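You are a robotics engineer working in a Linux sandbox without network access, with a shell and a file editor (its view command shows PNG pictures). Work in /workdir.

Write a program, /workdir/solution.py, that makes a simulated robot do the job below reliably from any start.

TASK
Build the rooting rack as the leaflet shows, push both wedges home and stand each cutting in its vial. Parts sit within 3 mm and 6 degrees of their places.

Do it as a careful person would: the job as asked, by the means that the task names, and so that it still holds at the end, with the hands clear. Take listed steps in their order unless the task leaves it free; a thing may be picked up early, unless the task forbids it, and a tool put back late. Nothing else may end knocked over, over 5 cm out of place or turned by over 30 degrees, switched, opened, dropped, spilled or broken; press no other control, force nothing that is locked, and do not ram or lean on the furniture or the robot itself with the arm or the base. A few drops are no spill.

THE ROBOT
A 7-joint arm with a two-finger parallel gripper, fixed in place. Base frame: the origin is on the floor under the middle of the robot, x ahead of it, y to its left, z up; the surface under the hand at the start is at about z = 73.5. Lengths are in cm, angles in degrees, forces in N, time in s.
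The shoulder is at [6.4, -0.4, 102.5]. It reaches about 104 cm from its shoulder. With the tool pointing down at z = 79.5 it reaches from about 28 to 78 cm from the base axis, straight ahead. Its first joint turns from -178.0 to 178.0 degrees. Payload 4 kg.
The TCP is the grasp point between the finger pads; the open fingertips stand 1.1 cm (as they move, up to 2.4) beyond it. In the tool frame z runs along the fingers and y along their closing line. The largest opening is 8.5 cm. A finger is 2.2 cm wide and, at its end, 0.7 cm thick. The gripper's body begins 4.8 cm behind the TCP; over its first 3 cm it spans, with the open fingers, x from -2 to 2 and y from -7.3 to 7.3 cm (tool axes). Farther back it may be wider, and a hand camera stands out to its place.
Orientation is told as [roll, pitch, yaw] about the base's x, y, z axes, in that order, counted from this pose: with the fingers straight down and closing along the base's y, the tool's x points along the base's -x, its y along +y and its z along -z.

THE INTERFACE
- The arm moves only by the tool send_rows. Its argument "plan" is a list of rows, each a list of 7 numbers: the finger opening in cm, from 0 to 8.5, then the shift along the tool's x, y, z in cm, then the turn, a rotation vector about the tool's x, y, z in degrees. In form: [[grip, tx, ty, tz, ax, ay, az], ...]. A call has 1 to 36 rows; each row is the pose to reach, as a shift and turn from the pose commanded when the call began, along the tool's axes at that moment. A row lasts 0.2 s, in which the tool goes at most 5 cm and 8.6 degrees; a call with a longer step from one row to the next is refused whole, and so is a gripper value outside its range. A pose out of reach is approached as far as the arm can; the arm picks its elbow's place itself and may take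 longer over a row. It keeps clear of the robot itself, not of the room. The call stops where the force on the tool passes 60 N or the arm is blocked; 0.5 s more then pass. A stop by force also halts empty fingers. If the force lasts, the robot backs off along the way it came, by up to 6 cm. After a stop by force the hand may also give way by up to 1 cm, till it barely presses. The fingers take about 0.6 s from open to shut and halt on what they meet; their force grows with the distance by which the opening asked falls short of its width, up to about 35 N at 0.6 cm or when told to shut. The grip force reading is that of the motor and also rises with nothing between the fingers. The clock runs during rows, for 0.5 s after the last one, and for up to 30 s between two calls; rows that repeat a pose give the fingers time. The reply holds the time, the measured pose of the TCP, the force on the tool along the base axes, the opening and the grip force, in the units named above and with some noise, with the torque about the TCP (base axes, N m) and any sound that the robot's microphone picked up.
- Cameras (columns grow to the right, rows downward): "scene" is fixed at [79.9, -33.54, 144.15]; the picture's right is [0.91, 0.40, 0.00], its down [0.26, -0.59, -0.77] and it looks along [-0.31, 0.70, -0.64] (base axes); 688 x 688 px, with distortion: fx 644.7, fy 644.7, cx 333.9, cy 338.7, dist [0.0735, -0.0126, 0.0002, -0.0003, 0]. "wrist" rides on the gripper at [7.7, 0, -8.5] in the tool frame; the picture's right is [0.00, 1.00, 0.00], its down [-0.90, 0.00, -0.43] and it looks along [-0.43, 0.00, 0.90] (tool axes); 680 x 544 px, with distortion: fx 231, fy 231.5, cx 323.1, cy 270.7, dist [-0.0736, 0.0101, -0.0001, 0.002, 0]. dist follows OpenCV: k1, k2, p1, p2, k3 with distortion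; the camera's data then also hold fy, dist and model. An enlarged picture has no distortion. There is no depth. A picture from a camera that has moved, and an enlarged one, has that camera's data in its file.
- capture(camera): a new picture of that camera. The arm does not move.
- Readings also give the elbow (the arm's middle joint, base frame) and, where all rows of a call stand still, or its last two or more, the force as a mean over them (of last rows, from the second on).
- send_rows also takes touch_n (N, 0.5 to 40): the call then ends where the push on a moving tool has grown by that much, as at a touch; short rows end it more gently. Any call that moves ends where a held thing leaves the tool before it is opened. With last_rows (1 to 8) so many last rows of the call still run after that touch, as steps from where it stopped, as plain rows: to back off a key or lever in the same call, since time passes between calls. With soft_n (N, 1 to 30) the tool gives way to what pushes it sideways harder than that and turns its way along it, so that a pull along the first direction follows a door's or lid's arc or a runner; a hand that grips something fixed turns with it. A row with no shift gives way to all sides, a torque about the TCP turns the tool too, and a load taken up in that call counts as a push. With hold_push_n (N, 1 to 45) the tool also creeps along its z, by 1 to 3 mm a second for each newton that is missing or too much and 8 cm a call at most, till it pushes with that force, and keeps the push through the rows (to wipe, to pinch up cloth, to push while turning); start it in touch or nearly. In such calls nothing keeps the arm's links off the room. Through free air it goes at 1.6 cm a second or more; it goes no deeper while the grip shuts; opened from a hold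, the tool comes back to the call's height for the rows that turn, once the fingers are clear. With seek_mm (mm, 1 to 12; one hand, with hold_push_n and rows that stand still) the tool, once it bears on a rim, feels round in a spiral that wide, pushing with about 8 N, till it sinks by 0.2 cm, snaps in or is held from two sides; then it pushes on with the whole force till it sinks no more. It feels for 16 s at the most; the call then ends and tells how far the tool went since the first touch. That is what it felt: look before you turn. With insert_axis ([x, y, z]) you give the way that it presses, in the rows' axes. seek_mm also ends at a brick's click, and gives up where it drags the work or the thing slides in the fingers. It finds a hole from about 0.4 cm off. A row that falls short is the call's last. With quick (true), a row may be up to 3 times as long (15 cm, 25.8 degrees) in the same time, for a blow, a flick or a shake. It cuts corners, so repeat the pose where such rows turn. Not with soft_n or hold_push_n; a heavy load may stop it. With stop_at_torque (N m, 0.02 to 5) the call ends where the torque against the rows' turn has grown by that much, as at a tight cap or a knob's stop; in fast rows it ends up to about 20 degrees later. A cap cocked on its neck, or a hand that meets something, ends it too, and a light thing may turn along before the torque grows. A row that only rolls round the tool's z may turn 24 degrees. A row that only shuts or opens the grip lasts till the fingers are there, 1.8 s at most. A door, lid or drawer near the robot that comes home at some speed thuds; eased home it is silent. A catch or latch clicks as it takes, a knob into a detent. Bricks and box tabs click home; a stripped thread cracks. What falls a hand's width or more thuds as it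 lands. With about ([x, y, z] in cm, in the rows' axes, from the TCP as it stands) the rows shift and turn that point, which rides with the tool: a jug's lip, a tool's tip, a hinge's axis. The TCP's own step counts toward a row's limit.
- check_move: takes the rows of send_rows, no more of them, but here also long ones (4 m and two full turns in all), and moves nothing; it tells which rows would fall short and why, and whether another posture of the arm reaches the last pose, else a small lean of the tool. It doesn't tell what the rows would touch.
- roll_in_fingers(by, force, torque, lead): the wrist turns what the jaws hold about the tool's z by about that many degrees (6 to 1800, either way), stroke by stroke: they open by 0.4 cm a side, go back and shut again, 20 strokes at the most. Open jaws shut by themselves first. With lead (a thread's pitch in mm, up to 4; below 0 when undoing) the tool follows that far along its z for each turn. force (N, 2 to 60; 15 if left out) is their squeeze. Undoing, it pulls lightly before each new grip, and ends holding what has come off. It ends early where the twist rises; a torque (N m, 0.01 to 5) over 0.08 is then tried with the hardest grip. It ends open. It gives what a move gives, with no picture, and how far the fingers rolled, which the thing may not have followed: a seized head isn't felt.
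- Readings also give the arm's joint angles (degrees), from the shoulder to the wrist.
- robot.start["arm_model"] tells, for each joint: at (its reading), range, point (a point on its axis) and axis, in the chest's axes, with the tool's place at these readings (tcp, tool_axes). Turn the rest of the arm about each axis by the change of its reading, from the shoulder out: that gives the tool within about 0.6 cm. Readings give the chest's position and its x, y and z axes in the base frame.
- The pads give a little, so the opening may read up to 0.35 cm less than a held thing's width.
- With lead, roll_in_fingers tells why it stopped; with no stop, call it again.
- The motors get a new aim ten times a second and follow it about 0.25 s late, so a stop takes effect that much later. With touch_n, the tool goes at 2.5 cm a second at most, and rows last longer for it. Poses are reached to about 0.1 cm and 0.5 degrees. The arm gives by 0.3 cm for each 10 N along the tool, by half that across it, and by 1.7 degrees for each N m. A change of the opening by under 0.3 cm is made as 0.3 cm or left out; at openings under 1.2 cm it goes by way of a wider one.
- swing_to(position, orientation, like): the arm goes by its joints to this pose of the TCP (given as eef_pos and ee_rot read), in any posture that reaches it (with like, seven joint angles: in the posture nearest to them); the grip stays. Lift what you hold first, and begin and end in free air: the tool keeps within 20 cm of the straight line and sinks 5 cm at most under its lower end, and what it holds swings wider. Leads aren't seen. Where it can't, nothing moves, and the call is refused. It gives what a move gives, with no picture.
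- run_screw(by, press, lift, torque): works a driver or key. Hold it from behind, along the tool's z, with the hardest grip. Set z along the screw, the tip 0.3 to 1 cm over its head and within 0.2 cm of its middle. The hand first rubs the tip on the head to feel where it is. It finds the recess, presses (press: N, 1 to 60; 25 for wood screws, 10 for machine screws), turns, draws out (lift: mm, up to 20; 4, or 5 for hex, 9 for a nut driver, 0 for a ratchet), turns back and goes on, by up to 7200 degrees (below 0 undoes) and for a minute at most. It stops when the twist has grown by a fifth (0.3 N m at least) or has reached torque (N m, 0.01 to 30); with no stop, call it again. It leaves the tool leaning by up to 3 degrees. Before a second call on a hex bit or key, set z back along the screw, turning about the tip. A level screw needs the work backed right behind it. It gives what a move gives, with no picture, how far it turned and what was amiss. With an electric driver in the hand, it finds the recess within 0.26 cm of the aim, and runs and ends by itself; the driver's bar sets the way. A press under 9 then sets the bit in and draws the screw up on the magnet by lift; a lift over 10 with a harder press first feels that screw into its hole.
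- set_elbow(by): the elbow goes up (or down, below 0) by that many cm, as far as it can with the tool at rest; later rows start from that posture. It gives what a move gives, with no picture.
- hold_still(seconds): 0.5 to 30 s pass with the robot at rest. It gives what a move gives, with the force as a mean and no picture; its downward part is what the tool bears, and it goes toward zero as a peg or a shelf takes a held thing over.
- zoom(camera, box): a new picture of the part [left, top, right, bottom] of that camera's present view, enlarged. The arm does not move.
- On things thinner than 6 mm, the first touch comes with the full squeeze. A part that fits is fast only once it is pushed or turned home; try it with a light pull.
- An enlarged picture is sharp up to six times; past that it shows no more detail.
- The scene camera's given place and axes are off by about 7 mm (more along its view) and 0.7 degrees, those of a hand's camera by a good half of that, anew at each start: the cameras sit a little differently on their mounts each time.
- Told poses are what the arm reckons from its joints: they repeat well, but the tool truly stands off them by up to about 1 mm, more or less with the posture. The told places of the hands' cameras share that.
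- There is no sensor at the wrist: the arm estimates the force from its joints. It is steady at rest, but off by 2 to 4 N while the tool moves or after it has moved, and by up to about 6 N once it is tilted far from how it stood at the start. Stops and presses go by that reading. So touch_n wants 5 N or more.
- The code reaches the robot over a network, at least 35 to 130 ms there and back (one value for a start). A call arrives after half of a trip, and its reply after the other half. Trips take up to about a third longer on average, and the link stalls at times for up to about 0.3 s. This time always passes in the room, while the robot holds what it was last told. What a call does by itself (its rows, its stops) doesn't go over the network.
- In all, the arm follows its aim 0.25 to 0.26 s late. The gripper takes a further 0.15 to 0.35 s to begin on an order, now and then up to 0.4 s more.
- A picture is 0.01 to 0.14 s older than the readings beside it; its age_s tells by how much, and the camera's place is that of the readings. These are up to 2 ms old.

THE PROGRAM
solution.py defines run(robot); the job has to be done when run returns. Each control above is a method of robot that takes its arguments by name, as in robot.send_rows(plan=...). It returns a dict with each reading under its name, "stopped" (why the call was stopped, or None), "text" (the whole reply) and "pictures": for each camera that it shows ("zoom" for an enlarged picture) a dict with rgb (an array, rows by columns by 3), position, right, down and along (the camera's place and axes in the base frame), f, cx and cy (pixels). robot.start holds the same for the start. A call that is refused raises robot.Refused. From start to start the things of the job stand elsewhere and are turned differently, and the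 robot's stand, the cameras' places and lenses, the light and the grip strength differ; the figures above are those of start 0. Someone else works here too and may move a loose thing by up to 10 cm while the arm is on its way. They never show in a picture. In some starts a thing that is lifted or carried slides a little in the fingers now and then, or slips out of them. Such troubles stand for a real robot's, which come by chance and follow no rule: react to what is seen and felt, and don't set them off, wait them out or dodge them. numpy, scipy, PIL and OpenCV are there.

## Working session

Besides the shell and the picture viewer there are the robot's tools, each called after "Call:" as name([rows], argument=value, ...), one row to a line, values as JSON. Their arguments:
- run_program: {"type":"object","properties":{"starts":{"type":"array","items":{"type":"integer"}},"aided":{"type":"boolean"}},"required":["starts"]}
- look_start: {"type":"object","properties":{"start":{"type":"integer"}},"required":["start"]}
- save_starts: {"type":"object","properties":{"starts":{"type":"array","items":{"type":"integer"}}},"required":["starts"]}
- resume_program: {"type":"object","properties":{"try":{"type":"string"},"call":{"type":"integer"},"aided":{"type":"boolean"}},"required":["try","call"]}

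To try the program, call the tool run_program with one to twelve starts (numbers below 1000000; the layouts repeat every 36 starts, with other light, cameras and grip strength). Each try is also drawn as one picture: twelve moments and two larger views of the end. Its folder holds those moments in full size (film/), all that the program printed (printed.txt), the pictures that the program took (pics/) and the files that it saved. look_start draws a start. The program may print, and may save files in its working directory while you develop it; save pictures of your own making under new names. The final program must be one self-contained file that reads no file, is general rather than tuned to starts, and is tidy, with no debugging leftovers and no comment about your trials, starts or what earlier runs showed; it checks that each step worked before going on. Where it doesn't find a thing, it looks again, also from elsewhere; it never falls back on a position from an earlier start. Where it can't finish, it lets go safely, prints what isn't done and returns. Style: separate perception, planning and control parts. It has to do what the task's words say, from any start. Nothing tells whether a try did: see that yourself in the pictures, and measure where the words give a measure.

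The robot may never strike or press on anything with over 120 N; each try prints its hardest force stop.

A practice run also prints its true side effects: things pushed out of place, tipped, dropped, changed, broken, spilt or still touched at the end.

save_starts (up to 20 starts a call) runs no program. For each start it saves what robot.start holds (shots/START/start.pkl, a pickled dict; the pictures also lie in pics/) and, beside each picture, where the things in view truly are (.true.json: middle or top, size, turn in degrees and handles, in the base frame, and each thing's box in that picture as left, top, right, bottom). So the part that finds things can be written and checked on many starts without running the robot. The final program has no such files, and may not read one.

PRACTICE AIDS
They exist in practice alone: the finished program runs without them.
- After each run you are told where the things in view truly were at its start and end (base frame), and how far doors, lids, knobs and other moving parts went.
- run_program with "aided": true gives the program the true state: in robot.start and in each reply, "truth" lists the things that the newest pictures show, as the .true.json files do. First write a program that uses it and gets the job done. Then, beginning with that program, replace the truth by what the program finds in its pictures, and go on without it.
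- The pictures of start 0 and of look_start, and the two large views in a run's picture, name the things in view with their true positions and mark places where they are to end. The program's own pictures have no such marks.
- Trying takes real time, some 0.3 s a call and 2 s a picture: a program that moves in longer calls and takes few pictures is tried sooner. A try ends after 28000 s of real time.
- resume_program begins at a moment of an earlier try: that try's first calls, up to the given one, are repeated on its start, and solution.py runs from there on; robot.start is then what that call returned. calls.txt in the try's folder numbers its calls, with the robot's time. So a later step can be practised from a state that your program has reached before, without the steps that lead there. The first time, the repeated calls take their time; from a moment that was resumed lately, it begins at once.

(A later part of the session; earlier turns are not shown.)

```bash
cd /workdir; cat src/22_board.py src/24_finding.py src/26_leaflet.py src/30_kinematics.py src/32_paths.py
```

```text
# ==================================================================================================
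# Perception: the work board and the wrist camera's true mount
# ==================================================================================================

def greenness(rgb):
    """A hue measure that shade leaves alone: high on the board and on glass, low on wood."""
    return np.log((rgb[..., 1] + 6) / (rgb[..., 0] + 6))


def ground_grid(x, y, z, cell):
    xs, ys = np.arange(x[0], x[1] + 1e-6, cell), np.arange(y[0], y[1] + 1e-6, cell)
    return np.stack([*np.meshgrid(xs, ys), np.full((len(ys), len(xs)), float(z))], -1)


def guess_board(views):
    """The board's rough pose in the robot's frame, from its pattern of green and wood."""
    cell, best = 0.8, (-np.inf, None)
    ground = ground_grid((-60, 140), (-130, 130), BOARD_HEIGHT + 1, cell)
    maps = []
    for view in views:
        seen, hue = view.shows(ground), sample(greenness(view.rgb), view.project(ground))
        local = [cv2.blur(np.float32(a), (21, 21)) for a in (hue * seen, seen)]
        maps.append(np.clip(hue - local[0] / (local[1] + 1e-3), -0.12, 0.12) * seen)
    evidence, patch = np.float32(sum(maps)), ground_grid(span(52), span(52), 0.5, cell)
    wood = [*BASE.solids, box(span(17), (-20, -15), (0, 2)), *FIXTURES.solids]
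    plan = np.where(box(BOARD_X, BOARD_Y, span(2)).distance(patch) < 0, 1.0, -1.0)
    plan[np.min([solid.distance(patch) for solid in wood], 0) < 0] = -1.0
    plan = np.float32(plan - cv2.blur(plan, (21, 21)))
    middle = (len(plan) - 1) / 2
    for yaw in range(0, 360, 2):
        spin = cv2.getRotationMatrix2D((middle, middle), -yaw, 1)
        match = cv2.filter2D(evidence, -1, cv2.warpAffine(plan, spin, plan.shape))
        match[ground @ heading(yaw + 90) < 30] = -np.inf  # the rack faces the robot
        at = np.unravel_index(np.argmax(match), match.shape)
        if match[at] > best[0]:
            best = match[at], shift(*ground[at][:2], BOARD_HEIGHT) @ turn(Z, yaw)
    return best[1]


LANDMARKS = Shape(np.vstack([BASE.edges, FIXTURES.edges, apply(RAIL_REST, pierced_top(2.5, 1.0))]),
                  [*BASE.solids, *FIXTURES.solids, RAIL.solids[0].moved(RAIL_REST),
                   *(s.moved(rest) for rest in CHEEK_RESTS for s in CHEEK.solids)])


def calibrate(views):
    """Fits the board's pose and the camera's mount at once, to wrist views from all round.

    Gives the correction to either, and the support.
    """
    def corrections(x):
        return twist(np.r_[x[:3], 0, 0, x[3]]), twist(x[4:])

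    def sighting(view, pieces):
        def curves(x):
            board, mount = corrections(x)
            return apply(inv(view.camera @ mount) @ board, pieces)
        return view, curves

    shown = [(view, visible_pieces(view, LANDMARKS, np.eye(4))) for view in views]
    x, support = align([sighting(view, pieces) for view, pieces in shown if len(pieces)],
                       [0.4] * 10, guesses=30, rounds=4)
    return *corrections(x), support


def scene_mount(views):
    """The correction to the scene camera's pose."""
    seen, _ = fit_pose(views, LANDMARKS, np.eye(4), (0.9, 0.9, 0.9, 0.6, 0.6, 0.6), rounds=4)
    return inv(seen @ views[0].camera) @ views[0].camera


# ==================================================================================================
# Perception: finding loose parts
# ==================================================================================================

# Ranges of log(green / red), log(blue / green) and log(brightness), all relative to the board.
PALETTE = {"purple": ((-0.8, -0.08), (0.24, 2), (-2, 1)),
           "green": ((0.22, 2), (-2, -0.12), (-2, 1)),
           "red": ((-3, -0.52), (-0.2, 1), (-2, 1)),
           "yellow": ((-0.16, 0.12), (-3, -0.42), (-1, 1)),
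           "wood": ((-0.42, -0.14), (-0.6, -0.13), (-0.8, 1)),
           "walnut": ((-0.45, -0.12), (-0.17, 0.18), (-2, -0.12)),
           "slate": ((-0.14, 0.04), (0.06, 0.26), (-2, -0.2))}
BOARD_TILES = [box((x - 0.2, x + 11.2), (y - 0.2, y + 11), (-0.1, 0))
               for x in range(*BOARD_X, 11) for y in np.linspace(*BOARD_Y, 3, endpoint=False)]
LEVELS, CELL = (0.4, 1.0, 1.6, 4.0, 7.0, 10.0), 0.4


def board_colour(views):
    ground = ground_grid(BOARD_X, BOARD_Y, 0, 1.5).reshape(-1, 3)
    return np.median(np.vstack([sample(view.rgb, view.project(ground))[
        view.shows(ground, LANDMARKS.solids)] for view in views]), 0)


def colour_map(view, colour, reference):
    """How much each pixel is of the colour, from 0 to 1."""
    light = np.log((cv2.GaussianBlur(view.rgb, (0, 0), 0.7) + 4) / (reference + 4), dtype=np.float32)
    hues = light[..., 1] - light[..., 0], light[..., 2] - light[..., 1], light.max(2)
    if colour == "glass":  # a streak that is greener than what lies behind it
        behind = cv2.morphologyEx(hues[0], cv2.MORPH_OPEN, np.ones((51, 51)))
        board = view.silhouette(BOARD_TILES) > view.silhouette([BASE.solids[0].swollen(-0.1)])
        behind[board] = np.maximum(behind[board], 0)
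        return np.clip((hues[0] - behind - 0.03) / 0.05, 0, 1) * (hues[0] < 0.3) * (hues[1] > -0.2)
    inside = [np.minimum(hue - low, high - hue) for hue, (low, high) in zip(hues, PALETTE[colour])]
    share = np.clip(0.5 + np.min(inside, 0) / 0.06, 0, 1)
    return np.maximum(share, hues[2] < -1.1) if colour == "walnut" else share  # black in the shade


def ground_height(points):
    return np.where(box(BOARD_X, BOARD_Y, span(99)).distance(points) < 0, 0.0, TABLE_Z)


class Finder:
    """Finds parts in several views: their colours vote for places, their edges settle the pose."""

    def __init__(self, views, reference, hiders):
        self.views, self.reference = views, reference
        self.tall = [solid for solid in hiders if solid.pose[2, 3] > 2]
        self.ground = ground_grid((-56, 56), (-28, 28), 0, CELL)
        self.ground[..., 2] = ground_height(self.ground)
        self.maps, self.sights, self.layers = {}, {}, {}

    def colour_maps(self, colour):
        if colour not in self.maps:
            self.maps[colour] = [colour_map(view, colour, self.reference) for view in self.views]
        return self.maps[colour]

    def layer(self, colour, level):
        """For each place at a height over the ground, the share of views that show the colour."""
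        points = self.ground + level * Z
        if level not in self.sights:
            self.sights[level] = [
                (view.project(points),
                 view.shows(points, self.tall) * np.maximum(0, unit(view.eye - points)[..., 2]))
                for view in self.views]
        if (colour, level) not in self.layers:
            pixels, weights = zip(*self.sights[level])
            votes = sum(weight * sample(image, uv)
                        for image, uv, weight in zip(self.colour_maps(colour), pixels, weights))
            self.layers[colour, level] = np.float32(votes / (sum(weights) + 0.2))
        return self.layers[colour, level]

    def votes(self, kind, rest, taken):
        """How well the colours agree with the kind resting like this, at each place."""
        reach = CELL * np.ceil((np.abs(apply(rest, kind.shape.skin)[:, :2]).max() + 1.5) / CELL)
        patch, shares = ground_grid(span(reach), span(reach), 0, CELL), []
        for colour, solids in kind.colours:
            depth = np.stack([distance_from(moved(solids, rest), patch + z * Z) for z in LEVELS])
            inside = depth < 0
            around = (depth > 0.4) & (depth < 1.2) & inside.any((1, 2), keepdims=True)
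            kernels = np.float32(inside / inside.sum() - 0.7 * around / around.sum())
            shares.append(sum(cv2.filter2D(self.layer(colour, z) * ~taken(z), -1, kernel)
                              for z, kernel in zip(LEVELS, kernels) if kernel.any()))
        return np.prod(np.maximum(shares, 0), 0) ** (1 / len(shares))

    def guesses(self, kind, solids):
        """The poses with most votes, in room that the solids leave free."""
        @lru_cache
        def taken(level):
            points = (self.ground + level * Z).reshape(-1, 1, 3)
            return clearance(points, solids, 0.3).reshape(self.ground.shape[:2]) < 0.2

        best = []
        for rest in kind.rests:
            found, alike = [], kind.turns == 0 and rest[2, 2] > 0.9
            for yaw in [0] if alike else range(0, 360, 12):
                votes = self.votes(kind, turn(Z, yaw) @ rest, taken)
                for _ in range(5 if alike else 1):
                    at = np.unravel_index(np.argmax(votes), votes.shape)
                    found.append((votes[at], shift(self.ground[at]) @ turn(Z, yaw) @ rest))
                    votes[norm(self.ground - self.ground[at], axis=2) < 1.2] = 0
            best += sorted(found, key=lambda guess: -guess[0])[:12 // len(kind.rests)]
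        return [guess for guess in best if guess[0] > 0.06]

    def find(self, kind, solids, hiders):
        """The likeliest pose of one more part of the kind, and how sure that is."""
        best = None, 0.0
        for votes, pose in self.guesses(kind, solids):
            pose, support = settle_pose(self.views, kind, pose, 0.35, 6, hiders)
            if support * votes ** 0.25 > best[1]:
                best = pose, support * votes ** 0.25
        return best

    def discount(self, colour, solids):
        """Keeps what is known to be there from voting for something else."""
        for view, image in zip(self.views, self.colour_maps(colour)):
            image[view.silhouette([solid.swollen(0.2) for solid in solids]) > 0] *= 0.3
        self.layers = {key: layer for key, layer in self.layers.items() if key[0] != colour}


def settle_pose(views, kind, pose, reach, yaw, hiders):
    """Fits a resting part that is expected within a reach and a yaw of the given pose."""
    (height, tilt), axis = kind.slack, pose[:3, 2]
    upright = abs(axis[2]) > 0.9
    axes = frame((pose @ kind.shape.solids[0].pose)[:3, 3], Z, pose[:3, 0] if upright else axis)
    spread = np.array([reach, reach, height, tilt, tilt, yaw], float)
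    if kind.turns == 0:
        spread[5 if upright else 3] = 0
    return fit_pose(views, kind.shape, pose, spread, hiders, axes, guesses=40)


# ==================================================================================================
# Perception: the leaflet
# ==================================================================================================

LEAF_HUES = {"purple": (-0.3, 0.45), "green": (0.45, -0.4), "red": (-0.8, 0), "yellow": (0, -0.8)}


def find_leaflet(views, reference):
    """The leaflet's pose, from where its lower rim parts paper from table, and the support."""
    def rim(margin):
        return np.array([(x, -margin, 0) for x in range(-20, 21, 4)]
                        + [(x, y, 0) for x in span(21 + margin) for y in range(1, 14, 3)])

    poses = np.array([shift(x, y, 0) @ turn(Z, yaw) @ LEAFLET_LEAN for x, y, yaw in
                      itertools.product(range(-20, 21), range(9, 24), range(-30, 31, 3))])
    inside, outside, votes = carried(poses, rim(-0.8)), carried(poses, rim(0.9)), 0
    for view in views:
        wood = colour_map(view, "wood", reference)
        contrast = sample(wood, view.project(outside)) - sample(wood, view.project(inside))
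        votes += (contrast * view.shows(inside) * view.shows(outside)).sum(1)
    pose = poses[np.argmax(votes)]
    return fit_pose(views, LEAFLET, pose, (0.6, 0.6, 0.1, 0.5, 0, 1.5),
                    axes=frame(pose[:3, 3], Z, pose[:3, 0]))


def read_leaflet(views, leaflet):
    """The leaves' colours from left to right in the drawing of the finished rack; None if unclear."""
    band = ground_grid(span(6), (6.6, 8.6), 0, 0.08)
    points = apply(leaflet, band)
    votes = {colour: np.zeros(band.shape[1]) for colour in LEAF_HUES}
    for view in views:
        if view.shows(points).all():
            light = np.log(sample(view.rgb, view.project(points)) + 4)
            hue = np.diff(light - np.percentile(light, 80, axis=(0, 1)), axis=2)
            for colour, expected in LEAF_HUES.items():
                likeness = np.maximum(0, unit(hue) @ unit(expected) - 0.85)
                votes[colour] += (likeness * (hue ** 2).sum(2)).sum(0)
    places = {colour: band[0, np.argmax(ndimage.gaussian_filter1d(vote, 5)), 0]
              for colour, vote in votes.items()}
    order = sorted(places, key=places.get)
    steps = np.diff([places[colour] for colour in order])
    return order if steps.min() > max(1.0, 0.5 * steps.max()) else None


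# ==================================================================================================
# Planning: the arm's postures and paths
# ==================================================================================================

class Kinematics:
    """The arm's joints in the board frame. Every method works on many postures at once."""

    MARGIN = np.array([10, 8, 10, 6, 12, 6, 12])

    def __init__(self, model, chest):
        self.at, limits = np.array(model["at"]), np.array(model["range"])
        self.low, self.high = limits[:, 0] + self.MARGIN, limits[:, 1] - self.MARGIN
        self.low[3] = 14  # short of a straight elbow, where the arm loses its way
        self.points, self.axes = apply(chest, model["point"]), unit(model["axis"]) @ chest[:3, :3].T
        tool_axes = Rotation.from_matrix(np.transpose(model["tool_axes"])).as_matrix()
        self.tool = chest @ rigid(tool_axes, model["tcp"])
        self.shoulder, self.ahead = self.points[1], bearing(chest[:3, 0])

    def forward(self, q):
        """The tool's poses, and a point on each joint's axis with that axis."""
        poses, points, axes = np.tile(np.eye(4), (len(q), 1, 1)), [], []
        for point, axis, angle in zip(self.points, self.axes, np.radians(q - self.at).T):
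            points.append(poses[:, :3, :3] @ point + poses[:, :3, 3])
            axes.append(poses[:, :3, :3] @ axis)
            joint = np.tile(np.eye(4), (len(q), 1, 1))
            joint[:, :3, :3] = Rotation.from_rotvec(angle[:, None] * axis).as_matrix()
            joint[:, :3, 3] = point - joint[:, :3, :3] @ point
            poses = poses @ joint
        return poses @ self.tool, np.stack(points, 1), np.stack(axes, 1)

    def follow(self, goals, q, steps=12, limited=True):
        """The postures near q, with the same elbow swivel, that come nearest to the goals."""
        q, lever = np.array(q, float), 20.0
        for _ in range(steps):
            poses, points, axes = self.forward(q)
            spin = Rotation.from_matrix(goals[:, :3, :3] @ poses[:, :3, :3].transpose(0, 2, 1))
            error = np.hstack([goals[:, :3, 3] - poses[:, :3, 3], lever * spin.as_rotvec()])
            rates = np.concatenate([np.cross(axes, poses[:, None, :3, 3] - points), lever * axes], 2)
            rates[:, 2] = 0
            damped = rates.transpose(0, 2, 1) @ rates + np.eye(6)
            step = np.degrees(rates @ np.linalg.solve(damped, error[..., None]))[..., 0]
            q += step * np.minimum(1, 35 / (np.abs(step).max(1, keepdims=True) + 1e-9))
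            q = np.clip(q, self.low, self.high) if limited else wrapped(q)
        return q, norm(error, axis=1) < 0.1

    def solve(self, goals):
        """Elbow-up postures for the goals, with the elbow swivelled least, and which are valid."""
        wrists = goals[:, :3, 3] - 31 * goals[:, :3, 2] - self.shoulder
        seeds = np.tile([0.0, 30, 0, 85, 0, 60, 0], (len(goals), 1))
        seeds[:, 0] = wrapped(bearing(wrists.T) - self.ahead)
        seeds[:, 6] = wrapped(bearing(goals[:, :3, 0].T) - bearing(wrists.T))
        plain, reached = self.follow(goals, seeds, 22, limited=False)
        best, costs = plain.copy(), np.full(len(goals), np.inf)
        for swivel, flip in itertools.product((0, -40, 40), (False, True)):
            todo = np.flatnonzero(reached & (costs > 0.5))
            if not len(todo):
                break
            q = plain[todo] + (0, 0, swivel, 0, 0, 0, 0)
            if flip:
                q = wrapped(q * (1, 1, 1, 1, 1, -1, 1) + (0, 0, 0, 0, 180, 0, 180))
            q, valid = self.follow(goals[todo], q, 12 if swivel else 3, limited=False)
            cost = np.where(valid & self.allowed(q), self.strain(q), np.inf)
            better = cost < costs[todo]
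            best[todo[better]], costs[todo[better]] = q[better], cost[better]
        return best, np.isfinite(costs)

    def allowed(self, q):
        return ((q >= self.low) & (q <= self.high)).all(1) & (q[:, 1] > -35)

    def strain(self, q):
        """Grows as joints near their limits, the wrist straightens, or the elbow swivels."""
        room = np.c_[np.minimum(q - self.low, self.high - q), np.abs(q[:, 5]) + 5]
        return (np.maximum(0, 1 - room / 25) ** 2).sum(1) + np.abs(q[:, 2]) / 100


def clearance(points, solids, most=2.0):
    """For each set of points, its least distance from the solids, up to a cap."""
    least = np.full(len(points), most)
    owner, points = np.repeat(np.arange(len(points)), points.shape[1]), points.reshape(-1, 3)
    low, high = points.min(0), points.max(0)
    for solid in solids:
        centre, reach = solid.pose[:3, 3], np.abs(solid.pose[:3, :3]) @ solid.half + most
        if (centre + reach > low).all() and (centre - reach < high).all():
            near = np.flatnonzero(points[:, 2] < centre[2] + reach[2])
            for axis in (0, 1):
                near = near[np.abs(points[near, axis] - centre[axis]) < reach[axis]]
            np.minimum.at(least, owner[near], solid.distance(points[near]))
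    return least


def carried(poses, points):
    """The points, given in the tool frame, at each of the tool's poses."""
    return points @ poses[:, :3, :3].transpose(0, 2, 1) + poses[:, None, :3, 3]


def arm_clearance(kinematics, q, solids):
    """How far forearm and wrist stay from the solids."""
    poses, joints, _ = kinematics.forward(q)
    wrist = joints[:, 5, None]
    ends = np.stack([joints[:, 3], poses[:, :3, 3] - 22 * poses[:, :3, 2]], 1)
    spine = np.hstack([wrist + share * (ends - wrist) for share in (0, 0.3, 0.6, 1)])
    return clearance(spine, solids, 8.0) - 5.5


def between(*postures):
    """Closely spaced postures along straight lines in joint space."""
    legs = [np.linspace(a, b, int(np.abs((b - a) * (2, 2, 1, 2, 1, 1, 1)).max() / 6) + 2)[1:]
            for a, b in zip(postures, postures[1:])]
    return np.vstack(legs)


def plan_route(kinematics, start, goal, points, solids):
    """Postures to pass from start to goal, as low as keeps the points (tool frame) clear; or None."""
    ends = np.array([start, goal])
    poses = kinematics.forward(ends)[0]
    tight = clearance(carried(poses, points), solids, 3.0) - 0.2
    inward = unit((kinematics.shoulder - poses[:, :3, 3]) * (1, 1, 0))
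    for level in (None, 16, 20, 24, 28, 33, 38, 44):
        route = [start, goal]
        if level is not None:
            lifted = poses.copy()
            lifted[:, 2, 3] = np.maximum(poses[:, 2, 3], level)
            above, reached = kinematics.follow(lifted, ends)
            lifted[~reached, :3, 3] += (0.4 * (lifted - poses)[:, 2, 3, None] * inward)[~reached]
            route = [start, *kinematics.follow(lifted, above)[0], goal]
        postures = between(*route)
        along = kinematics.forward(postures)[0]
        moved = norm(along[:, None, :3, 3] - poses[:, :3, 3], axis=2)
        needed = np.minimum(2.8, (tight + 0.15 * np.maximum(0, moved - 3)).min(1))
        if ((clearance(carried(along, points), solids, 3.0) >= needed).all()
                and arm_clearance(kinematics, postures, solids).min() > 0):
            return route[1:]
    return None


def leaning(position, side, lean):
    """A tool pose with the camera towards the given bearing and the fingers leaning away from it."""
    return frame(position, -Z - np.tan(np.radians(lean)) * heading(side), heading(side))


def nearest_posture(kinematics, goal):
    q = kinematics.solve(goal[None])[0]
    return kinematics.follow(goal[None], np.clip(q, kinematics.low, kinematics.high))[0][0]
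```

```bash
cd /workdir; cat src/34_transfers.py src/40_control.py
```

```text
# ==================================================================================================
# Planning: grasps and transfers
# ==================================================================================================

PLAY = 1.2          # by so much the fingers open wider than a part


@lru_cache(maxsize=None)
def hand_sweep(width):
    """The room that the hand takes up, open and shut on a part of this width."""
    shut = hand_skin(width)
    return np.vstack([hand_skin(width + PLAY), shut[shut[:, 2] > -3]])


@lru_cache(maxsize=None)
def grasps_of(kind):
    """The tool poses in the part's frame that fit round it, with their widths and costs."""
    grasps = []
    for pinch in kind.pinches:
        first = unit(np.cross(pinch.across, Z if pinch.across[2] == 0 else X))
        tools, costs = [], []
        for angle, side, (rank, depth) in itertools.product(
                range(0, 360, 10), (1, -1), enumerate(pinch.depths)):
            z = turn(pinch.across, angle)[:3, :3] @ first
            tools.append(frame(pinch.centre + (depth - fingertip(pinch.width)) * z, z,
                               side * np.cross(pinch.across, z)))
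            costs.append(pinch.cost + 0.5 * rank)
        skin = hand_sweep(pinch.width)
        pads = (skin[:, 2] > -1.5) & (np.abs(skin[:, 1]) < pinch.width / 2 + 0.2)
        room = clearance(carried(np.array(tools), skin[~pads]), kind.shape.solids, 0.3)
        grasps += [(tool, pinch.width, cost)
                   for tool, cost, free in zip(tools, costs, room > 0.12) if free]
    return tuple(map(np.array, zip(*grasps)))


@dataclass
class Transfer:
    """A way of taking a part to a goal."""
    part: Part
    grasp: np.ndarray       # the tool in the part's frame
    width: float
    goal: np.ndarray
    pick: np.ndarray        # the arm's postures at either end
    place: np.ndarray
    cost: float


def hover_height(tools, width):
    """How far over each tool pose the hand is clear of everything loose."""
    tips = np.array([(x, 0, fingertip(width)) for x in span(1.1)])
    return np.maximum(4.0, ABOVE_VIALS - carried(tools, tips)[..., 2].min(1))


class Planner:
    """Chooses grasps, and the moves that have to come first where a part cannot go directly."""

    def __init__(self, arm, bench):
        self.arm, self.bench = arm, bench

    @property
    def kinematics(self):
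        return self.arm.kinematics

    def stations(self, tools, widths, without, entry=None):
        """The posture for each tool pose and what it costs; infinite where the hand cannot be.

        With an entry the pose is one of letting go: the hand comes that way and draws back.
        """
        postures, costs = np.zeros((len(tools), 7)), np.full(len(tools), np.inf)
        tilt = np.degrees(np.arccos(np.clip(-tools[:, 2, 2], -1, 1)))
        usable = (tilt < 82) & (np.abs(tools[:, 2, 1]) < (0.3 if entry is None else 1))
        solids = self.bench.solids(*without)
        for width in set(widths):
            at, skin = np.flatnonzero(usable & (widths == width)), hand_sweep(width)
            room = np.ones(len(at))
            ways = [(0 * Z, 0)] + ([] if entry is None else [(entry / 2, 0), (entry, 0), (0 * Z, 3)])
            for offset, back in ways:
                if len(at):
                    poses = shift(offset) @ tools[at] @ shift(0, 0, -back)
                    room = np.minimum(room, self.room(poses, skin, without))
                    at, room = at[room > 0.2], room[room > 0.2]
            if not len(at):
                continue
            postures[at], valid = self.kinematics.solve(tools[at])
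            above = tools[at].copy()
            above[:, :3, 3] += (hover_height(above, width)[:, None] * Z if entry is None
                                else entry + 3 * Z)
            q, reached = self.kinematics.follow(above, postures[at], 6)
            valid &= (reached & (np.abs(q - postures[at]).max(1) < 40)
                      & (arm_clearance(self.kinematics, postures[at], solids) > 0.5))
            cost = (4 * (1 - room) ** 2 + (tilt[at] / 50) ** 2
                    + self.kinematics.strain(postures[at]) + self.kinematics.strain(q))
            costs[at] = np.where(valid, cost, np.inf)
        return postures, costs

    def room(self, tools, skin, without):
        """The hand's clearance; the ground and the rack are better known than the rest."""
        points, bench = carried(tools, skin), self.bench
        ground = clearance(points, bench.GROUND, 0.4)
        room = np.minimum(clearance(points, bench.clutter(*without), 1.0),
                          2.5 * np.minimum(ground, clearance(points, bench.rack(*without), 0.4)))
        return np.where(ground > 0.2, room, 0)

    def transfers(self, part, goals, entry, ignored=(), start=None):
        """The ways of taking a part to one of the goals with a single grasp, best first."""
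        grasps, widths, costs = grasps_of(part.kind)
        without, start = (part, *ignored), part.pose if start is None else start
        strays = [solid for other in self.bench.loose() if other not in without
                  for solid in other.solids]
        goals = goals[clearance(carried(goals, part.kind.shape.skin), strays) > 0.5]
        picks, pick_costs = self.stations(start @ grasps, widths, without)
        ranked = [k for k in np.argsort(costs + pick_costs) if np.isfinite(pick_costs[k])]
        found = []
        while ranked and len(goals):
            if found and min(t.cost for t in found) < (costs + pick_costs)[ranked[0]] + 1.5:
                break
            batch, ranked = np.split(ranked, [max(8, 500 // len(goals))])
            k, j = np.array(list(itertools.product(batch, range(len(goals))))).T
            places, place_costs = self.stations(goals[j] @ grasps[k], widths[k], without, entry)
            total = (costs + pick_costs)[k] + place_costs + np.abs(places - picks[k]).max(1) / 200
            found += [Transfer(part, grasps[k[i]], widths[k[i]], goals[j[i]], picks[k[i]], places[i],
                               total[i]) for i in np.flatnonzero(np.isfinite(total))]
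            ranked = list(ranked)
        return sorted(found, key=lambda transfer: transfer.cost)

    def free_spots(self, part, rest):
        """Poses for setting a part down on the board, well away from the work still to come."""
        places = ground_grid((-40, 40), (-20, 4), 0, 2.0).reshape(-1, 3)
        centred = shift(-apply(rest, part.kind.shape.skin.mean(0)) * (1, 1, 0)) @ rest
        things = [s for s in self.bench.solids(part) if s not in self.bench.GROUND]
        needed = [*BASE.solids, *(solid for other in self.bench.loose(CHEEKS, SLATES, RAILS, WEDGES, VIALS)
                                  if other is not part for solid in other.solids)]
        merit = (0.5 * np.minimum(distance_from(needed, places + Z), 10)
                 - 0.3 * np.abs(norm((places - self.kinematics.shoulder)[:, :2], axis=1) - 50).clip(10))
        spots = []
        for yaw in range(0, 360, 30):
            poses = np.array([shift(place) @ turn(Z, yaw) @ centred for place in places])
            points = carried(poses, part.kind.shape.skin[::3])
            room = clearance(points, things, 4.0)
            inside = box(BOARD_X, BOARD_Y, span(99)).distance(points).max(1) < -1.0
            score = np.where(inside & (room > 0.8), merit + room, -np.inf)
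            for _ in range(2):
                best = np.argmax(score)
                if np.isfinite(score[best]):
                    spots.append(poses[best])
                score[norm(places - places[best], axis=1) < 8] = -np.inf
        return np.array(spots).reshape(-1, 4, 4)

    def aside(self, part, depth=1):
        """A transfer that gets a part out of the way, or first one that hinders this."""
        rest = max(part.kind.rests, key=lambda rest: rest[2, :3] @ part.pose[2, :3])
        spots = self.free_spots(part, rest)
        return (next(iter(self.transfers(part, spots, Z)), None)
                or (self.clearing(part, spots, Z, depth - 1) if depth else None))

    def clearing(self, part, goals, entry, depth=1):
        """A transfer that takes away something loose that is in the way."""
        ends = np.array([part.points.mean(0), goals[0, :3, 3]])
        near = sorted(((distance_from(other.solids, ends).min(), k, other) for k, other in enumerate(
            self.bench.loose(VIALS, WEDGES, *CUTTINGS.values()))
            if other is not part and other.pose is not None))
        suspects = [other for distance, _, other in near if distance < 14][:4]
        if not suspects or not self.transfers(part, goals, entry, suspects):
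            return None
        for count in range(1, len(suspects) + 1):
            for group in itertools.combinations(suspects, count):
                if self.transfers(part, goals, entry, group):
                    move = next(filter(None, (self.aside(other, depth) for other in group)), None)
                    if move:
                        return move
        return None

    def staging(self, part, goals, entry):
        """A transfer to a spot from which another grasp takes the part to its goal."""
        for rest in part.kind.rests:
            spots, tried = self.free_spots(part, rest), []
            for move in self.transfers(part, spots, Z):
                if len(tried) < 6 and not any(np.allclose(move.goal, spot) for spot in tried):
                    tried.append(move.goal)
                    if self.transfers(part, goals, entry, start=move.goal):
                        return move
        return None

    def next_move(self, seat):
        """The next transfer towards filling the seat, and whether it is the one that fills it."""
        parts = [part for part in self.bench.loose(seat.kind) if part.pose is not None]
        goals = seat.poses(self.bench.base)
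        parts.sort(key=lambda part: norm(part.pose[:3, 3] - goals[0, :3, 3]))
        for part in parts:
            for move in self.transfers(part, goals, seat.entry):
                return move, True
        for helper in (self.clearing, self.staging):
            for part in parts:
                move = helper(part, goals, seat.entry)
                if move:
                    return move, False
        return None, False


# ==================================================================================================
# Control
# ==================================================================================================

class Setback(Exception):
    """A step did not work out; the job looks again and retries."""


class NoWay(Setback):
    """No free route for the arm was found."""


class GiveUp(Exception):
    """The job cannot be finished."""


class Arm:
    """Moves the hand and takes pictures, all in the board frame."""

    def __init__(self, robot):
        self.robot, self.reading, self.opening = robot, robot.start, 8.5
        self.mount_errors = {"wrist": np.eye(4), "scene": np.eye(4)}
        self.told_aim, self.readings = told_tool(robot.start), 1
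        self.set_board(np.eye(4))

    def set_board(self, board):
        start = self.robot.start
        chest = rigid(np.transpose(start["chest axes"]), start["chest position"])
        self.board, self.kinematics = board, Kinematics(start["arm_model"], inv(board) @ chest)

    @property
    def tool(self):
        return inv(self.board) @ told_tool(self.reading)

    @property
    def aim(self):
        """The pose last commanded, from which the next rows count."""
        return inv(self.board) @ self.told_aim

    @property
    def joints(self):
        return np.array(self.reading["joint angles"])

    @property
    def width(self):
        return self.reading["grip_width"]

    @property
    def force(self):
        return self.board[:3, :3].T @ self.reading.get("mean force", self.reading["force"])

    def locate(self, view):
        return view.locate(self.board, self.mount_errors[view.name])

    def view(self, picture, camera):
        return self.locate(View(picture, camera, self.reading))

    def look(self, camera="wrist"):
        return self.view(self.robot.capture(camera=camera)["pictures"][camera], camera)

    def zoom(self, view, points):
        """An enlarged picture of the part of the present view in which the points lie."""
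        uv = np.clip(view.project(points), 0, view.size)
        low, high = uv.min(0), uv.max(0)
        half = np.clip((0.55 * (high - low) / view.size).max(), 0.085, 0.5) * view.size
        middle = np.clip((low + high) / 2, half, view.size - half)
        bounds = [int(edge) for edge in (*(middle - half), *(middle + half))]
        return self.view(self.robot.zoom(camera=view.name, box=bounds)["pictures"]["zoom"], view.name)

    def note(self, reading, expected):
        """Takes in a reading. Poses scatter about the commanded one, so that is averaged."""
        self.reading, measured = reading, told_tool(reading)
        lag = untwist(inv(expected) @ measured)
        self.readings = 1 if norm(lag[:3]) > 0.2 or norm(lag[3:]) > 1 else min(self.readings + 1, 6)
        self.told_aim = expected @ twist(lag / self.readings)
        return reading["stopped"]

    def send(self, steps, **options):
        """Sends rows; tells why they were stopped, if they were."""
        plan = [[float(self.opening), *map(float, step)] for step in steps]
        return self.note(self.robot.send_rows(plan=plan, **options), self.told_aim @ twist(steps[-1]))

    def trace(self, poses, stride=4.0, **options):
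        """Takes the tool through closely spaced poses; tells why it was stopped, if it was."""
        poses = list(poses)
        while poses:
            origin, steps = inv(self.aim), [np.zeros(6)]
            while poses and len(steps) < 30 and norm(steps[-1][3:]) < 130:
                step = untwist(origin @ poses.pop(0))
                change = step - steps[-1]
                count = int(max(norm(change[:3]) / stride, norm(change[3:]) / 8.2)) + 1
                steps += list(np.linspace(steps[-1], step, count + 1)[1:])
            stopped = self.send(steps[1:], **options)
            if stopped:
                return stopped
        return None

    def glide(self, goal, stride=2.0, **options):
        """Moves in a straight line."""
        start = self.aim
        step = untwist(inv(start) @ goal)
        count = int(max(norm(step[:3]) / stride, norm(step[3:]) / 5)) + 1
        return self.trace([start @ twist(step * (k + 1) / count) for k in range(count)], **options)

    def grip(self, opening):
        self.opening = opening
        self.send([np.zeros(6)])
        return self.width

    def swing(self, posture):
        """Goes by the joints, in halves where the whole way is refused."""
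        told = self.board @ self.kinematics.forward(posture[None])[0][0]
        angles = Rotation.from_matrix(told[:3, :3] @ FINGERS_DOWN).as_euler("xyz", degrees=True)
        try:
            return self.note(self.robot.swing_to(position=told[:3, 3].tolist(), like=posture.tolist(),
                                                 orientation=angles.tolist()), told)
        except self.robot.Refused:
            if np.abs(posture - self.joints).max() < 30:
                return self.trace(self.kinematics.forward(between(self.joints, posture))[0])
            return self.swing((self.joints + posture) / 2) or self.swing(posture)

    def travel(self, posture, points, solids):
        """Takes the arm to a posture, keeping the points (tool frame) clear of the solids."""
        route = plan_route(self.kinematics, self.joints, posture, points, solids)
        if route is None:
            raise NoWay("no free way for the arm")
        for stage in route:
            change = np.abs(stage - self.joints)
            if change[[0, 2, 4, 6]].max() > 20:
                stopped = self.swing(stage)
            else:
                way = self.kinematics.forward(between(self.joints, stage))[0]
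                stopped = change.max() > 0.5 and self.trace(way)
            if stopped:
                raise Setback(f"the arm was stopped on its way ({stopped})")
```

```bash
cd /workdir; cat src/50_scout.py src/60_job.py; cat dev/log.py exp/e8.py dev/build.sh dev/t_plan.py dev/common.py
```

```text
# ==================================================================================================
# Perception with the arm's help: keeping track of the bench
# ==================================================================================================

# Where the hand stands, to which side of it the camera is, and how far the fingers lean.
SURVEY = [((20, -11, 22), 180, 12), ((-8, -11, 23), 180, 20), ((-39, -9, 22), 180, 5),
          ((-30, -8, 22), 90, -10), ((0, -5, 22), 90, -62), ((0, -8, 22), 90, -10),
          ((31, -8, 20), 90, -10), ((38, -9, 20), 0, 5), ((8, -11, 23), 0, 20), ((-22, -9, 22), 0, 12)]
UNSEEN_LEAFLET = box(span(50), (0, 40), (-1, 0)).moved(shift(0, 10, 0) @ LEAFLET_LEAN)


class Scout:
    """Takes pictures and brings the bench up to date with them."""

    def __init__(self, arm, bench):
        self.arm, self.bench = arm, bench

    def tour(self, stops, solids):
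        """Wrist views from the given stops, raised where something tall stands."""
        arm, views = self.arm, []
        arm.grip(8.5)
        skin = hand_skin(arm.opening)
        for stop in stops if arm.joints[6] > 0 else stops[::-1]:
            tools = np.array([shift(rise * Z) @ leaning(*stop) for rise in range(0, 20, 2)])
            tool = tools[np.argmax(clearance(carried(tools, skin), solids, 3.0))]
            try:
                arm.travel(nearest_posture(arm.kinematics, tool), skin, solids)
            except NoWay:
                continue
            views.append(arm.look())
        return views

    def get_bearings(self):
        """Locates the board and calibrates both cameras; gives the wrist views that did it."""
        arm = self.arm
        views = [arm.view(picture, camera) for camera, picture in arm.robot.start["pictures"].items()]
        for _ in range(3):
            arm.set_board(np.eye(4))
            arm.set_board(guess_board([arm.locate(view) for view in views]))
            afar = self.sight([shift(x, -7, 0)[:3, 3] + span(np.array([13, 12, 0]))
                               for x in (-24, 0, 24)], "scene")
            tour = self.tour(SURVEY, [BLANKET.swollen(2.0), UNSEEN_LEAFLET])
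            board, _ = fit_pose(tour, LANDMARKS, np.eye(4), (1.2, 1.2, 0.4, 0, 0, 1.2))
            arm.set_board(arm.board @ board)
            board, mount, support = calibrate([arm.locate(view) for view in tour])
            if support > 0.6:
                arm.set_board(arm.board @ board)
                arm.mount_errors.update(wrist=mount, scene=scene_mount([*map(arm.locate, afar)]))
                return [*map(arm.locate, tour)]
            views += [*tour, afar[0]]
        raise GiveUp("the work board was not found")

    def survey(self):
        """Finds board, leaflet and parts; gives the order of the cuttings on the leaflet."""
        bench, views = self.bench, self.get_bearings()
        bench.reference = board_colour(views)
        bench.leaflet, _ = find_leaflet(views, bench.reference)
        self.find_lost(views)
        for distance in (0, 4, -4):
            order = read_leaflet(views, bench.leaflet)
            if order:
                return order
            x, y, _ = bench.leaflet[:3, 3]
            views += self.tour([((x + distance, y - 12, 17), 90, -55)], bench.obstacles())
        raise GiveUp("the leaflet could not be read")

    def find_lost(self, views):
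        """Looks in the views for every part whose whereabouts are unknown."""
        bench = self.bench
        finder = Finder(views, bench.reference, bench.hiders())
        finder.discount("glass", moved(LEAFLET.solids, bench.leaflet))
        for part in bench.parts:
            finder.discount(part.kind.colours[0][0], part.solids)
        behind_leaflet = box(span(22), (-1, 40), (-2, 30)).moved(
            frame(bench.leaflet[:3, 3], Z, bench.leaflet[:3, 0]))
        for part in bench.lost():
            solids = [behind_leaflet, *OFF_TABLE, *bench.hiders(),
                      *(solid for other in bench.parts for solid in other.solids)]
            pose, sure = finder.find(part.kind, solids, bench.hiders())
            if sure > 0.25:
                part.pose = pose
                finder.discount(part.kind.colours[0][0], part.solids)

    def search(self):
        """Looks over the whole table again for what is lost."""
        self.find_lost(self.tour([stop for stop in SURVEY if stop[2] > -45], self.bench.obstacles()))

    def sight(self, regions, camera="wrist"):
        """A wide view, and an enlarged one of each set of points."""
        wide = self.arm.look(camera)
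        return [wide, *(self.arm.zoom(wide, points) for points in regions)]

    def confirm(self, part):
        """Takes a close look at a loose part and corrects its pose."""
        views, hiders = self.sight([part.points]), self.bench.hiders(part)
        pose, support = settle_pose(views, part.kind, part.pose, 0.35, 5, hiders)
        if support < 0.33:
            part.pose = None
            raise Setback(f"the {part.kind.name} is not where it was")
        part.pose = pose

    def in_hand(self, views, part):
        """Corrects the pose of the part between the fingers."""
        part.pose, support = fit_pose(views, part.kind.shape, part.pose, (0.25, 0.04, 0.25, 0.3, 2.5, 0.3),
                                      self.bench.hiders(part), self.arm.tool)

    def at_rack(self, part, seat, held):
        """Measures a part and the rack against each other, with both cameras."""
        bench = self.bench
        middle = bench.base @ seat.pose
        regions = [apply(middle, mouth + span(np.array([3.5, 3.5, 3.5]))) for mouth in seat.mouths]
        near, afar = self.sight(regions), self.sight(regions, "scene")[1:]
        bench.move_rack(fit_pose(near, bench.rack_top(), np.eye(4), (0.15, 0.15, 0.08, 0, 0, 0.3),
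                                 bench.hiders(), middle)[0])
        for view in afar:
            seen, _ = fit_pose([view], bench.rack_top(), np.eye(4), (0.12, 0.12, 0, 0, 0, 0.1),
                               bench.hiders(), middle)
            view.camera = inv(seen) @ view.camera
        if held:
            self.in_hand(near + afar, part)
        else:
            part.pose, support = fit_pose(near + afar, part.kind.shape, part.pose,
                                          (0.15, 0.15, 0.15, 1, 1, 1 if part.kind.turns else 0),
                                          bench.hiders(part))


# ==================================================================================================
# Control: picking, placing and fitting
# ==================================================================================================

TOUCH = 8.0     # N; a push that counts as a touch


class Hand:
    """Carries out transfers, checking each step by sight and touch."""

    def __init__(self, arm, bench, scout, planner):
        self.arm, self.bench, self.scout, self.planner = arm, bench, scout, planner
        self.part, self.held = None, None   # what is in the fingers, and its pose in the tool frame

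    def points(self):
        """The hand and what it holds, in the tool frame."""
        skin = hand_skin(round(self.arm.width, 1))
        return np.vstack([skin, apply(self.held, self.part.kind.shape.skin)]) if self.part else skin

    def over(self, tool):
        """The same pose, raised till hand and load are clear of everything loose."""
        return shift(max(0, ABOVE_VIALS - apply(tool, self.points())[:, 2].min()) * Z) @ tool

    def rise(self, least=0.0):
        self.arm.glide(self.over(shift(least * Z) @ self.arm.aim), 3.0)

    def go_over(self, tool, posture):
        arm = self.arm
        posture = arm.kinematics.follow(self.over(tool)[None], posture[None])[0][0]
        arm.travel(posture, self.points(), self.bench.obstacles(self.part))

    def lower(self, tool):
        """Goes straight to a pose near things; nothing should be met on the way."""
        if self.arm.glide(tool, touch_n=TOUCH):
            raise Setback("the hand met something")

    def pick(self, move):
        arm, part = self.arm, move.part
        arm.grip(move.width + PLAY)
        self.go_over(shift(3.5 * Z) @ part.pose @ move.grasp, move.pick)
        while True:
            self.scout.confirm(part)
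            tool = part.pose @ move.grasp
            if self.planner.room(tool[None], hand_sweep(move.width), [part])[0] < 0.1:
                raise Setback(f"no room for the fingers at the {part.kind.name}")
            if arm.tool[2, 3] < tool[2, 3] + 5:
                break
            self.lower(shift(2.5 * Z) @ tool)
        self.lower(tool)
        if abs(arm.grip(max(0, move.width - part.kind.squeeze)) - move.width + 0.1) > 0.35:
            arm.grip(move.width + PLAY)
            raise Setback(f"the {part.kind.name} was not gripped")
        self.part, self.held = part, inv(move.grasp)
        arm.glide(shift(1.5 * Z) @ arm.aim, 0.5)
        self.rise()

    def let_go(self, move):
        arm = self.arm
        self.part.pose, self.part = arm.tool @ self.held, None
        arm.grip(move.width + PLAY)
        arm.glide(arm.aim @ shift(0, 0, -3), 1.0)

    def set_down(self, move):
        arm = self.arm
        self.go_over(move.goal @ inv(self.held), move.place)
        self.lower(shift(1.5 * Z) @ move.goal @ inv(self.held))
        self.part.pose = arm.tool @ self.held
        self.scout.in_hand(self.scout.sight([self.part.points]), self.part)
        self.held = inv(arm.tool) @ self.part.pose
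        tool = move.goal @ inv(self.held)
        arm.glide(shift(-0.05 * Z) @ tool, 0.2, touch_n=6)
        self.let_go(move)
        move.part.pose = move.goal
        self.rise()

    def fit(self, move, seat):
        arm, bench, part = self.arm, self.bench, move.part
        place, length, out = inv(bench.base) @ move.goal, norm(seat.entry), unit(seat.entry)
        ready = move.goal @ inv(self.held)
        ready = shift((length + 0.8) * out + 0.2 * Z) @ ready
        self.go_over(ready, move.place)
        self.lower(ready)
        for _ in range(8):
            part.pose = arm.tool @ self.held
            self.scout.at_rack(part, seat, True)
            self.held = inv(arm.tool) @ part.pose
            left = (inv(bench.base) @ part.pose - place)[:3, 3] @ out
            if left < (0.45 if out[2] else 0.12):
                break
            start = min(left + 0.4, length + 0.3)
            arm.glide(bench.base @ shift(start * out) @ place @ inv(self.held), 0.5)
            to_go = [start]
            while to_go[-1] > -0.08:
                to_go.append(to_go[-1] - (0.4 if 1.6 < to_go[-1] < length - 0.5 else 0.12))
            arm.trace([bench.base @ shift(max(d, -0.08) * out) @ place @ inv(self.held)
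                       for d in to_go[1:]], touch_n=6)
        else:
            raise Setback(f"the {seat.name} would not go in")
        self.let_go(move)
        self.scout.at_rack(part, seat, False)
        print(seat.name, untwist(inv(bench.base @ place) @ part.pose))
        part.pose, part.fitted, seat.part = bench.base @ place, True, part
        self.rise()


# ==================================================================================================
# The job
# ==================================================================================================

class Job:
    def __init__(self, robot):
        self.arm, self.bench, self.seats = Arm(robot), Bench(), []
        self.scout = Scout(self.arm, self.bench)
        self.planner = Planner(self.arm, self.bench)
        self.hand = Hand(self.arm, self.bench, self.scout, self.planner)

    def step(self, seat):
        """Makes one transfer towards filling the seat."""
        if all(part.pose is None for part in self.bench.loose(seat.kind)):
            self.scout.search()
        move, final = self.planner.next_move(seat)
        if move is None:
            raise GiveUp(f"no way to reach the {seat.name}")
        self.hand.pick(move)
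        if final:
            self.hand.fit(move, seat)
        else:
            self.hand.set_down(move)

    def fill(self, seat):
        for _ in range(8):
            try:
                self.step(seat)
            except Setback as setback:
                print(f"{seat.name}: {setback}")
                if self.hand.part:
                    raise GiveUp("stuck")
                self.hand.rise()
            if seat.part:
                return
        raise GiveUp(f"the {seat.name} could not be fitted")

    def run(self):
        self.seats = rack_seats(self.scout.survey())
        for seat in self.seats:
            self.fill(seat)


def run(robot):
    Job(robot).run()


# ---- development logging (not part of the final program) ----
import pickle, time, traceback, sys, copy
np.set_printoptions(suppress=True, linewidth=200, precision=2)
_LOG = open('log.txt', 'w'); _T0 = time.time(); _S = dict(n=0, job=None, truth=None); _FITS = []
def log(*a):
    print(f"#{_S['n']}", *a, file=_LOG, flush=True)
class _Spy:
    def __init__(self, robot): self._r = robot; self.start = robot.start; self.Refused = robot.Refused
    def __getattr__(self, name):
        f = getattr(self._r, name)
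        def call(**k):
            try: r = f(**k)
            except self.Refused as e:
                log('REFUSED', name, str(e)[:150]); raise
            _S['n'] += 1
            for p in r.get('pictures', {}).values(): p['call'] = _S['n']; _S.setdefault('pics', []).append(_S['n'])
            if 'truth' in r and r.get('pictures'): _S['truth'] = r['truth']
            if 'eef_pos' in r:
                arm = _S['job'].arm; T = inv(arm.board) @ told_tool(r)
                snd = [l[:80] for l in r['text'].replace('heard: \n','heard: ').split('\n') if 'sound' in l or 'heard' in l]
                log(f"  {name[:5]} n{len(k.get('plan', []))}", {a: b for a, b in k.items() if a not in ('plan', 'position', 'orientation', 'like')} or '', f"t{r['t']:.0f}", T[:3, 3], 'F', np.round(arm.board[:3, :3].T @ r['force'], 1), 'g', r['grip_width'], r['grasp_force'], (r['stopped'] or '')[:70], *snd)
            return r
        return call
_vi = View.__init__
def _view_init(self, picture, *a):
    _vi(self, picture, *a); self.call = picture.get('call', 0)
View.__init__ = _view_init
def _light(v):
    w = copy.copy(v); w.rgb = None; return w.__dict__
_fp = fit_pose
_NAMES = {id(globals()[n]): n for n in 'BASE CHEEK SLATE RAIL WEDGE VIAL CUTTING LEAFLET LANDMARKS'.split()}
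def fit_pose(views, shape, pose, spread, hiders=(), axes=None, **k):
    out, s = _fp(views, shape, pose, spread, hiders, axes, **k)
    chain = [sys._getframe(i).f_code.co_name for i in (1, 2, 3)]
    if 'find' not in chain:
        A = pose if axes is None else axes
        who = next(c for c in chain if c not in ('settle_pose', '<listcomp>', '<genexpr>'))
        log(' fit', who, _NAMES.get(id(shape), 'rack'), [v.call for v in views][:4], untwist(inv(A) @ out @ inv(pose) @ A), f's{s:.2f}', 'at', out[:3, 3])
        _FITS.append(dict(who=who, shape=_NAMES.get(id(shape)) or shape.edges, views=[_light(v) for v in views], pose=pose, spread=spread, hiders=[(h.pose, h.half, h.is_round) for h in hiders], axes=axes, out=out, s=s, k=k))
    return out, s
_ff = Finder.find
def _find(self, kind, *a):
    p, s = _ff(self, kind, *a); log(' found', kind.name, None if p is None else (p[:3, 3], p[:3, 2]), round(s, 2)); return p, s
Finder.find = _find
_nm = Planner.next_move
def _next(self, seat):
    m, f = _nm(self, seat); tl = lambda T: round(angle_between(T[:3, 2], -Z))
    log('PLAN', seat.name, m and (m.part.kind.name, m.part.pose[:3, 3], '>', m.goal[:3, 3], f, m.width, tl(m.part.pose @ m.grasp), tl(m.goal @ m.grasp), round(m.cost, 1)))
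    return m, f
Planner.next_move = _next
_st = Job.step
def _step(self, seat):
    b = self.bench
    pickle.dump(dict(n=_S['n'], start={k: v for k, v in self.arm.robot.start.items() if k != 'pictures'}, board=self.arm.board, mount=self.arm.mount_errors, opening=self.arm.opening,
                     base=b.base, leaflet=b.leaflet, reference=b.reference, parts=[(p.pose, p.fitted) for p in b.parts], order=[s.name.split()[0] for s in self.seats[-4:]],
                     seats=[b.parts.index(s.part) if s.part else None for s in self.seats]), open(f"state{_S['n']}.pkl", 'wb'))
    log('STEP', seat.name, 'real', round(time.time() - _T0))
    return _st(self, seat)
Job.step = _step
def restore(robot, path):
    d = pickle.load(open(path, 'rb')); now = robot.start
    robot.start = d['start']
    job = _S['job'] = Job(robot); arm, b = job.arm, job.bench
    arm.reading, arm.mount_errors, arm.opening = now, d['mount'] if isinstance(d['mount'], dict) else dict(wrist=d['mount'], scene=np.eye(4)), d['opening']; arm.set_board(d['board'])
    b.base = d.get('base', np.eye(4))
    b.leaflet, b.reference = d['leaflet'], d['reference']
    for p, (pose, fitted) in zip(b.parts, d['parts']): p.pose, p.fitted = pose, fitted
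    job.seats = rack_seats(d['order'])
    for s, k in zip(job.seats, d['seats']): s.part = None if k is None else b.parts[k]
    _S['n'] = d['n']; arm.told_aim = told_tool(now)
    return job
def main(robot):
    job = _S['job'] = Job(robot); job.run()
_print = print
def print(*a, **k):
    _print(*a, **k)
    if 'file' not in k: log('PRINT', *a)
def run(robot):
    try: main(_Spy(robot))
    except Exception: print(traceback.format_exc()[-900:])
    pickle.dump(_FITS, open('fits.pkl', 'wb')); pickle.dump(_S.get('pics', []), open('piccalls.pkl', 'wb'))
    print('calls', _S['n'], 'real', round(time.time() - _T0), 't', _S['job'].arm.reading['t'])

def resume(robot, path):
    job = restore(robot, path)
    for seat in job.seats:
        if not seat.part: job.fill(seat)
def main(robot): resume(robot,'/workdir/runs/017_start19/state352.pkl')
#!/bin/bash
cd /workdir
cat src/*.py "$@" > solution.py
python3 -c "import ast;ast.parse(open('solution.py').read())"
from common import *
import json, tab
NAMES={'purple':'trade','green':'pothos','red':'coleus','yellow':'philo'}
def scene(s):
    st=pickle.load(open(f'shots/{s}/start.pkl','rb')); T=tab.things(s); b=tab.base(T)
    r=R(); r.start=st; arm=Arm(r); arm.set_board(shift(*b['centre'][:2],74.4)@turn(Z,b['yaw']))
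    bench=Bench(); lx=-3
    for t in T:
        c=apply(inv(arm.board),t['centre']); yaw=t['yaw']-b['yaw']
        for p in bench.parts:
            if p.pose is None and NAMES.get(p.kind.name.split()[0],p.kind.name) in t['name']:
                p.pose=shift(c)@turn(Z,yaw)@turn(X,t['tilt'])@shift(0,0,-{'wedge':1,'vial':5.5}.get(p.kind.name,1.75))
                if p.kind is VIALS and t['tilt']>45: lx=max(lx,c[0]+28)
                break
    bench.leaflet=shift(lx,14,0)@LEAFLET_LEAN
    return arm,bench
def tilt(T): return round(angle_between(T[:3,2],-Z))
if __name__=='__main__':
  for s in map(int,sys.argv[1:]):
    arm,bench=scene(s); P=Planner(arm,bench); out=[]; t0=time.time()
    for seat in rack_seats(list(CUTTINGS)):
        for k in range(5):
            m,final=P.next_move(seat)
            if m is None: out.append(f'**{seat.name} FAIL**'); break
            d=f'{tilt(m.part.pose@m.grasp)}/{tilt(m.goal@m.grasp)}:{m.cost:.1f}'
            out.append(f'{seat.name.split()[-1][:2]}{d}' if final else f'[{m.part.kind.name[:3]}>{m.goal[0,3]:.0f},{m.goal[1,3]:.0f} {d}]')
            m.part.pose=m.goal
            if final: m.part.fitted=True; break
    print(s,' '.join(out),round(time.time()-t0),flush=True)
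import sys, pickle, time, glob, numpy as np, cv2
sys.path.insert(0,'/workdir'); sys.path.insert(0,'/workdir/dev')
from solution import *
from mont import mont
np.set_printoptions(suppress=True,linewidth=170,precision=2)
class R: pass
def load(path,cal=True):
    d=pickle.load(open(path,'rb')); r=R(); r.start=d['start']; arm=Arm(r); arm.set_board(d['board'])
    cam=lambda p: rigid(Rotation.from_matrix(np.c_[p['right'],p['down'],p['along']]).as_matrix(),p['position'])
    mount=inv(told_tool(r.start))@cam(r.start['pictures']['wrist'])
    views=[arm.view(p,'wrist') for p,_ in d['pics']]
    for v in views: v.told=(v.told[0],v.told[0]@inv(mount)); arm.locate(v)
    if cal:
        board,sup=fit_pose(views,LANDMARKS,np.eye(4),(1.2,1.2,0.4,0,0,1.2))
        arm.set_board(arm.board@board); [arm.locate(v) for v in views]
        b,m,sup=calibrate(views)
        arm.set_board(arm.board@b); arm.mount_errors['wrist']=m; [arm.locate(v) for v in views]
        d['sup']=sup
    return d,arm,views
def bgr(v): return cv2.cvtColor(np.clip(v.rgb,0,255).astype(np.uint8),cv2.COLOR_RGB2BGR)
def truths(d,arm):
    out=[]; by=untwist(arm.board)[5]
    for t in d['truth']:
        p=apply(inv(arm.board),t['centre'])
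        if not any(n==t['name'] and norm(p-q)<0.5 for n,q,_,_ in out): out.append((t['name'],p,(t['yaw']-by+180)%360-180,t['tilt']))
    return out
SURVEYS=['runs/008_start0/survey.pkl']+sorted(glob.glob('runs/009_*/survey.pkl'),key=lambda s:int(s.split('start')[1].split('/')[0]))
def overlay(v,shape,pose,hiders=(),size=400,green=False,pad=1.3,others=()):
    uv=v.project(apply(pose,shape.skin)); lo,hi=np.clip(uv.min(0),0,v.size),np.clip(uv.max(0),0,v.size); c=(lo+hi)/2; h=max((hi-lo).max()/2*pad,10); k=size/(2*h)
    M=np.array([[k,0,size/2-k*c[0]],[0,k,size/2-k*c[1]]])
    src=bgr(v) if not green else cv2.cvtColor(np.clip(128+greenness(v.rgb)*500,0,255).astype(np.uint8),cv2.COLOR_GRAY2BGR)
    im=cv2.warpAffine(src,M,(size,size),flags=cv2.INTER_CUBIC)
    for sh,po,col in ((shape,pose,(0,0,255)),*[(a,b,(255,255,0)) for a,b in others]):
        for pc in visible_pieces(v,sh,po,hiders):
            for q in (v.project(apply(po,pc[::3]))@M[:,:2].T+M[:,2]):
                if 0<=q[0]<size-1 and 0<=q[1]<size-1: im[int(round(q[1])),int(round(q[0]))]=col; im[int(round(q[1]))+(q[1]<size-2),int(round(q[0]))]=col
    return im
import solution as SOL, os
def load_fits(run):
    F=pickle.load(open(f'runs/{run}/fits.pkl','rb')); cache={}
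    files=sorted((f for f in os.listdir(f'runs/{run}/pics') if f.endswith('.png') and not f.startswith('000')),key=lambda f:int(f.split('_')[0]))
    names={c:[f] for c,f in zip(pickle.load(open(f'runs/{run}/piccalls.pkl','rb')),files)}; names[0]=['000_scene.png','000_wrist.png']
    def view(d,off=0):
        v=View.__new__(View); v.__dict__.update(d); c=d['call']-off
        fn=[n for n in names[c] if c or v.name in n][0]
        v.rgb=np.float32(cv2.imread(f'runs/{run}/pics/{fn}')[...,::-1])
        return v
    for f in F:
        f['get']=lambda off=0,f=f:[view(d,off) for d in f['views']]; f['calls']=[d['call'] for d in f['views']]
        f['name']=f['shape'] if isinstance(f['shape'],str) else 'rack'
        f['shape']=getattr(SOL,f['shape']) if isinstance(f['shape'],str) else Shape(f['shape'],BASE.solids)
        f['hiders']=[Solid(*h) for h in f['hiders']]
    return F
```

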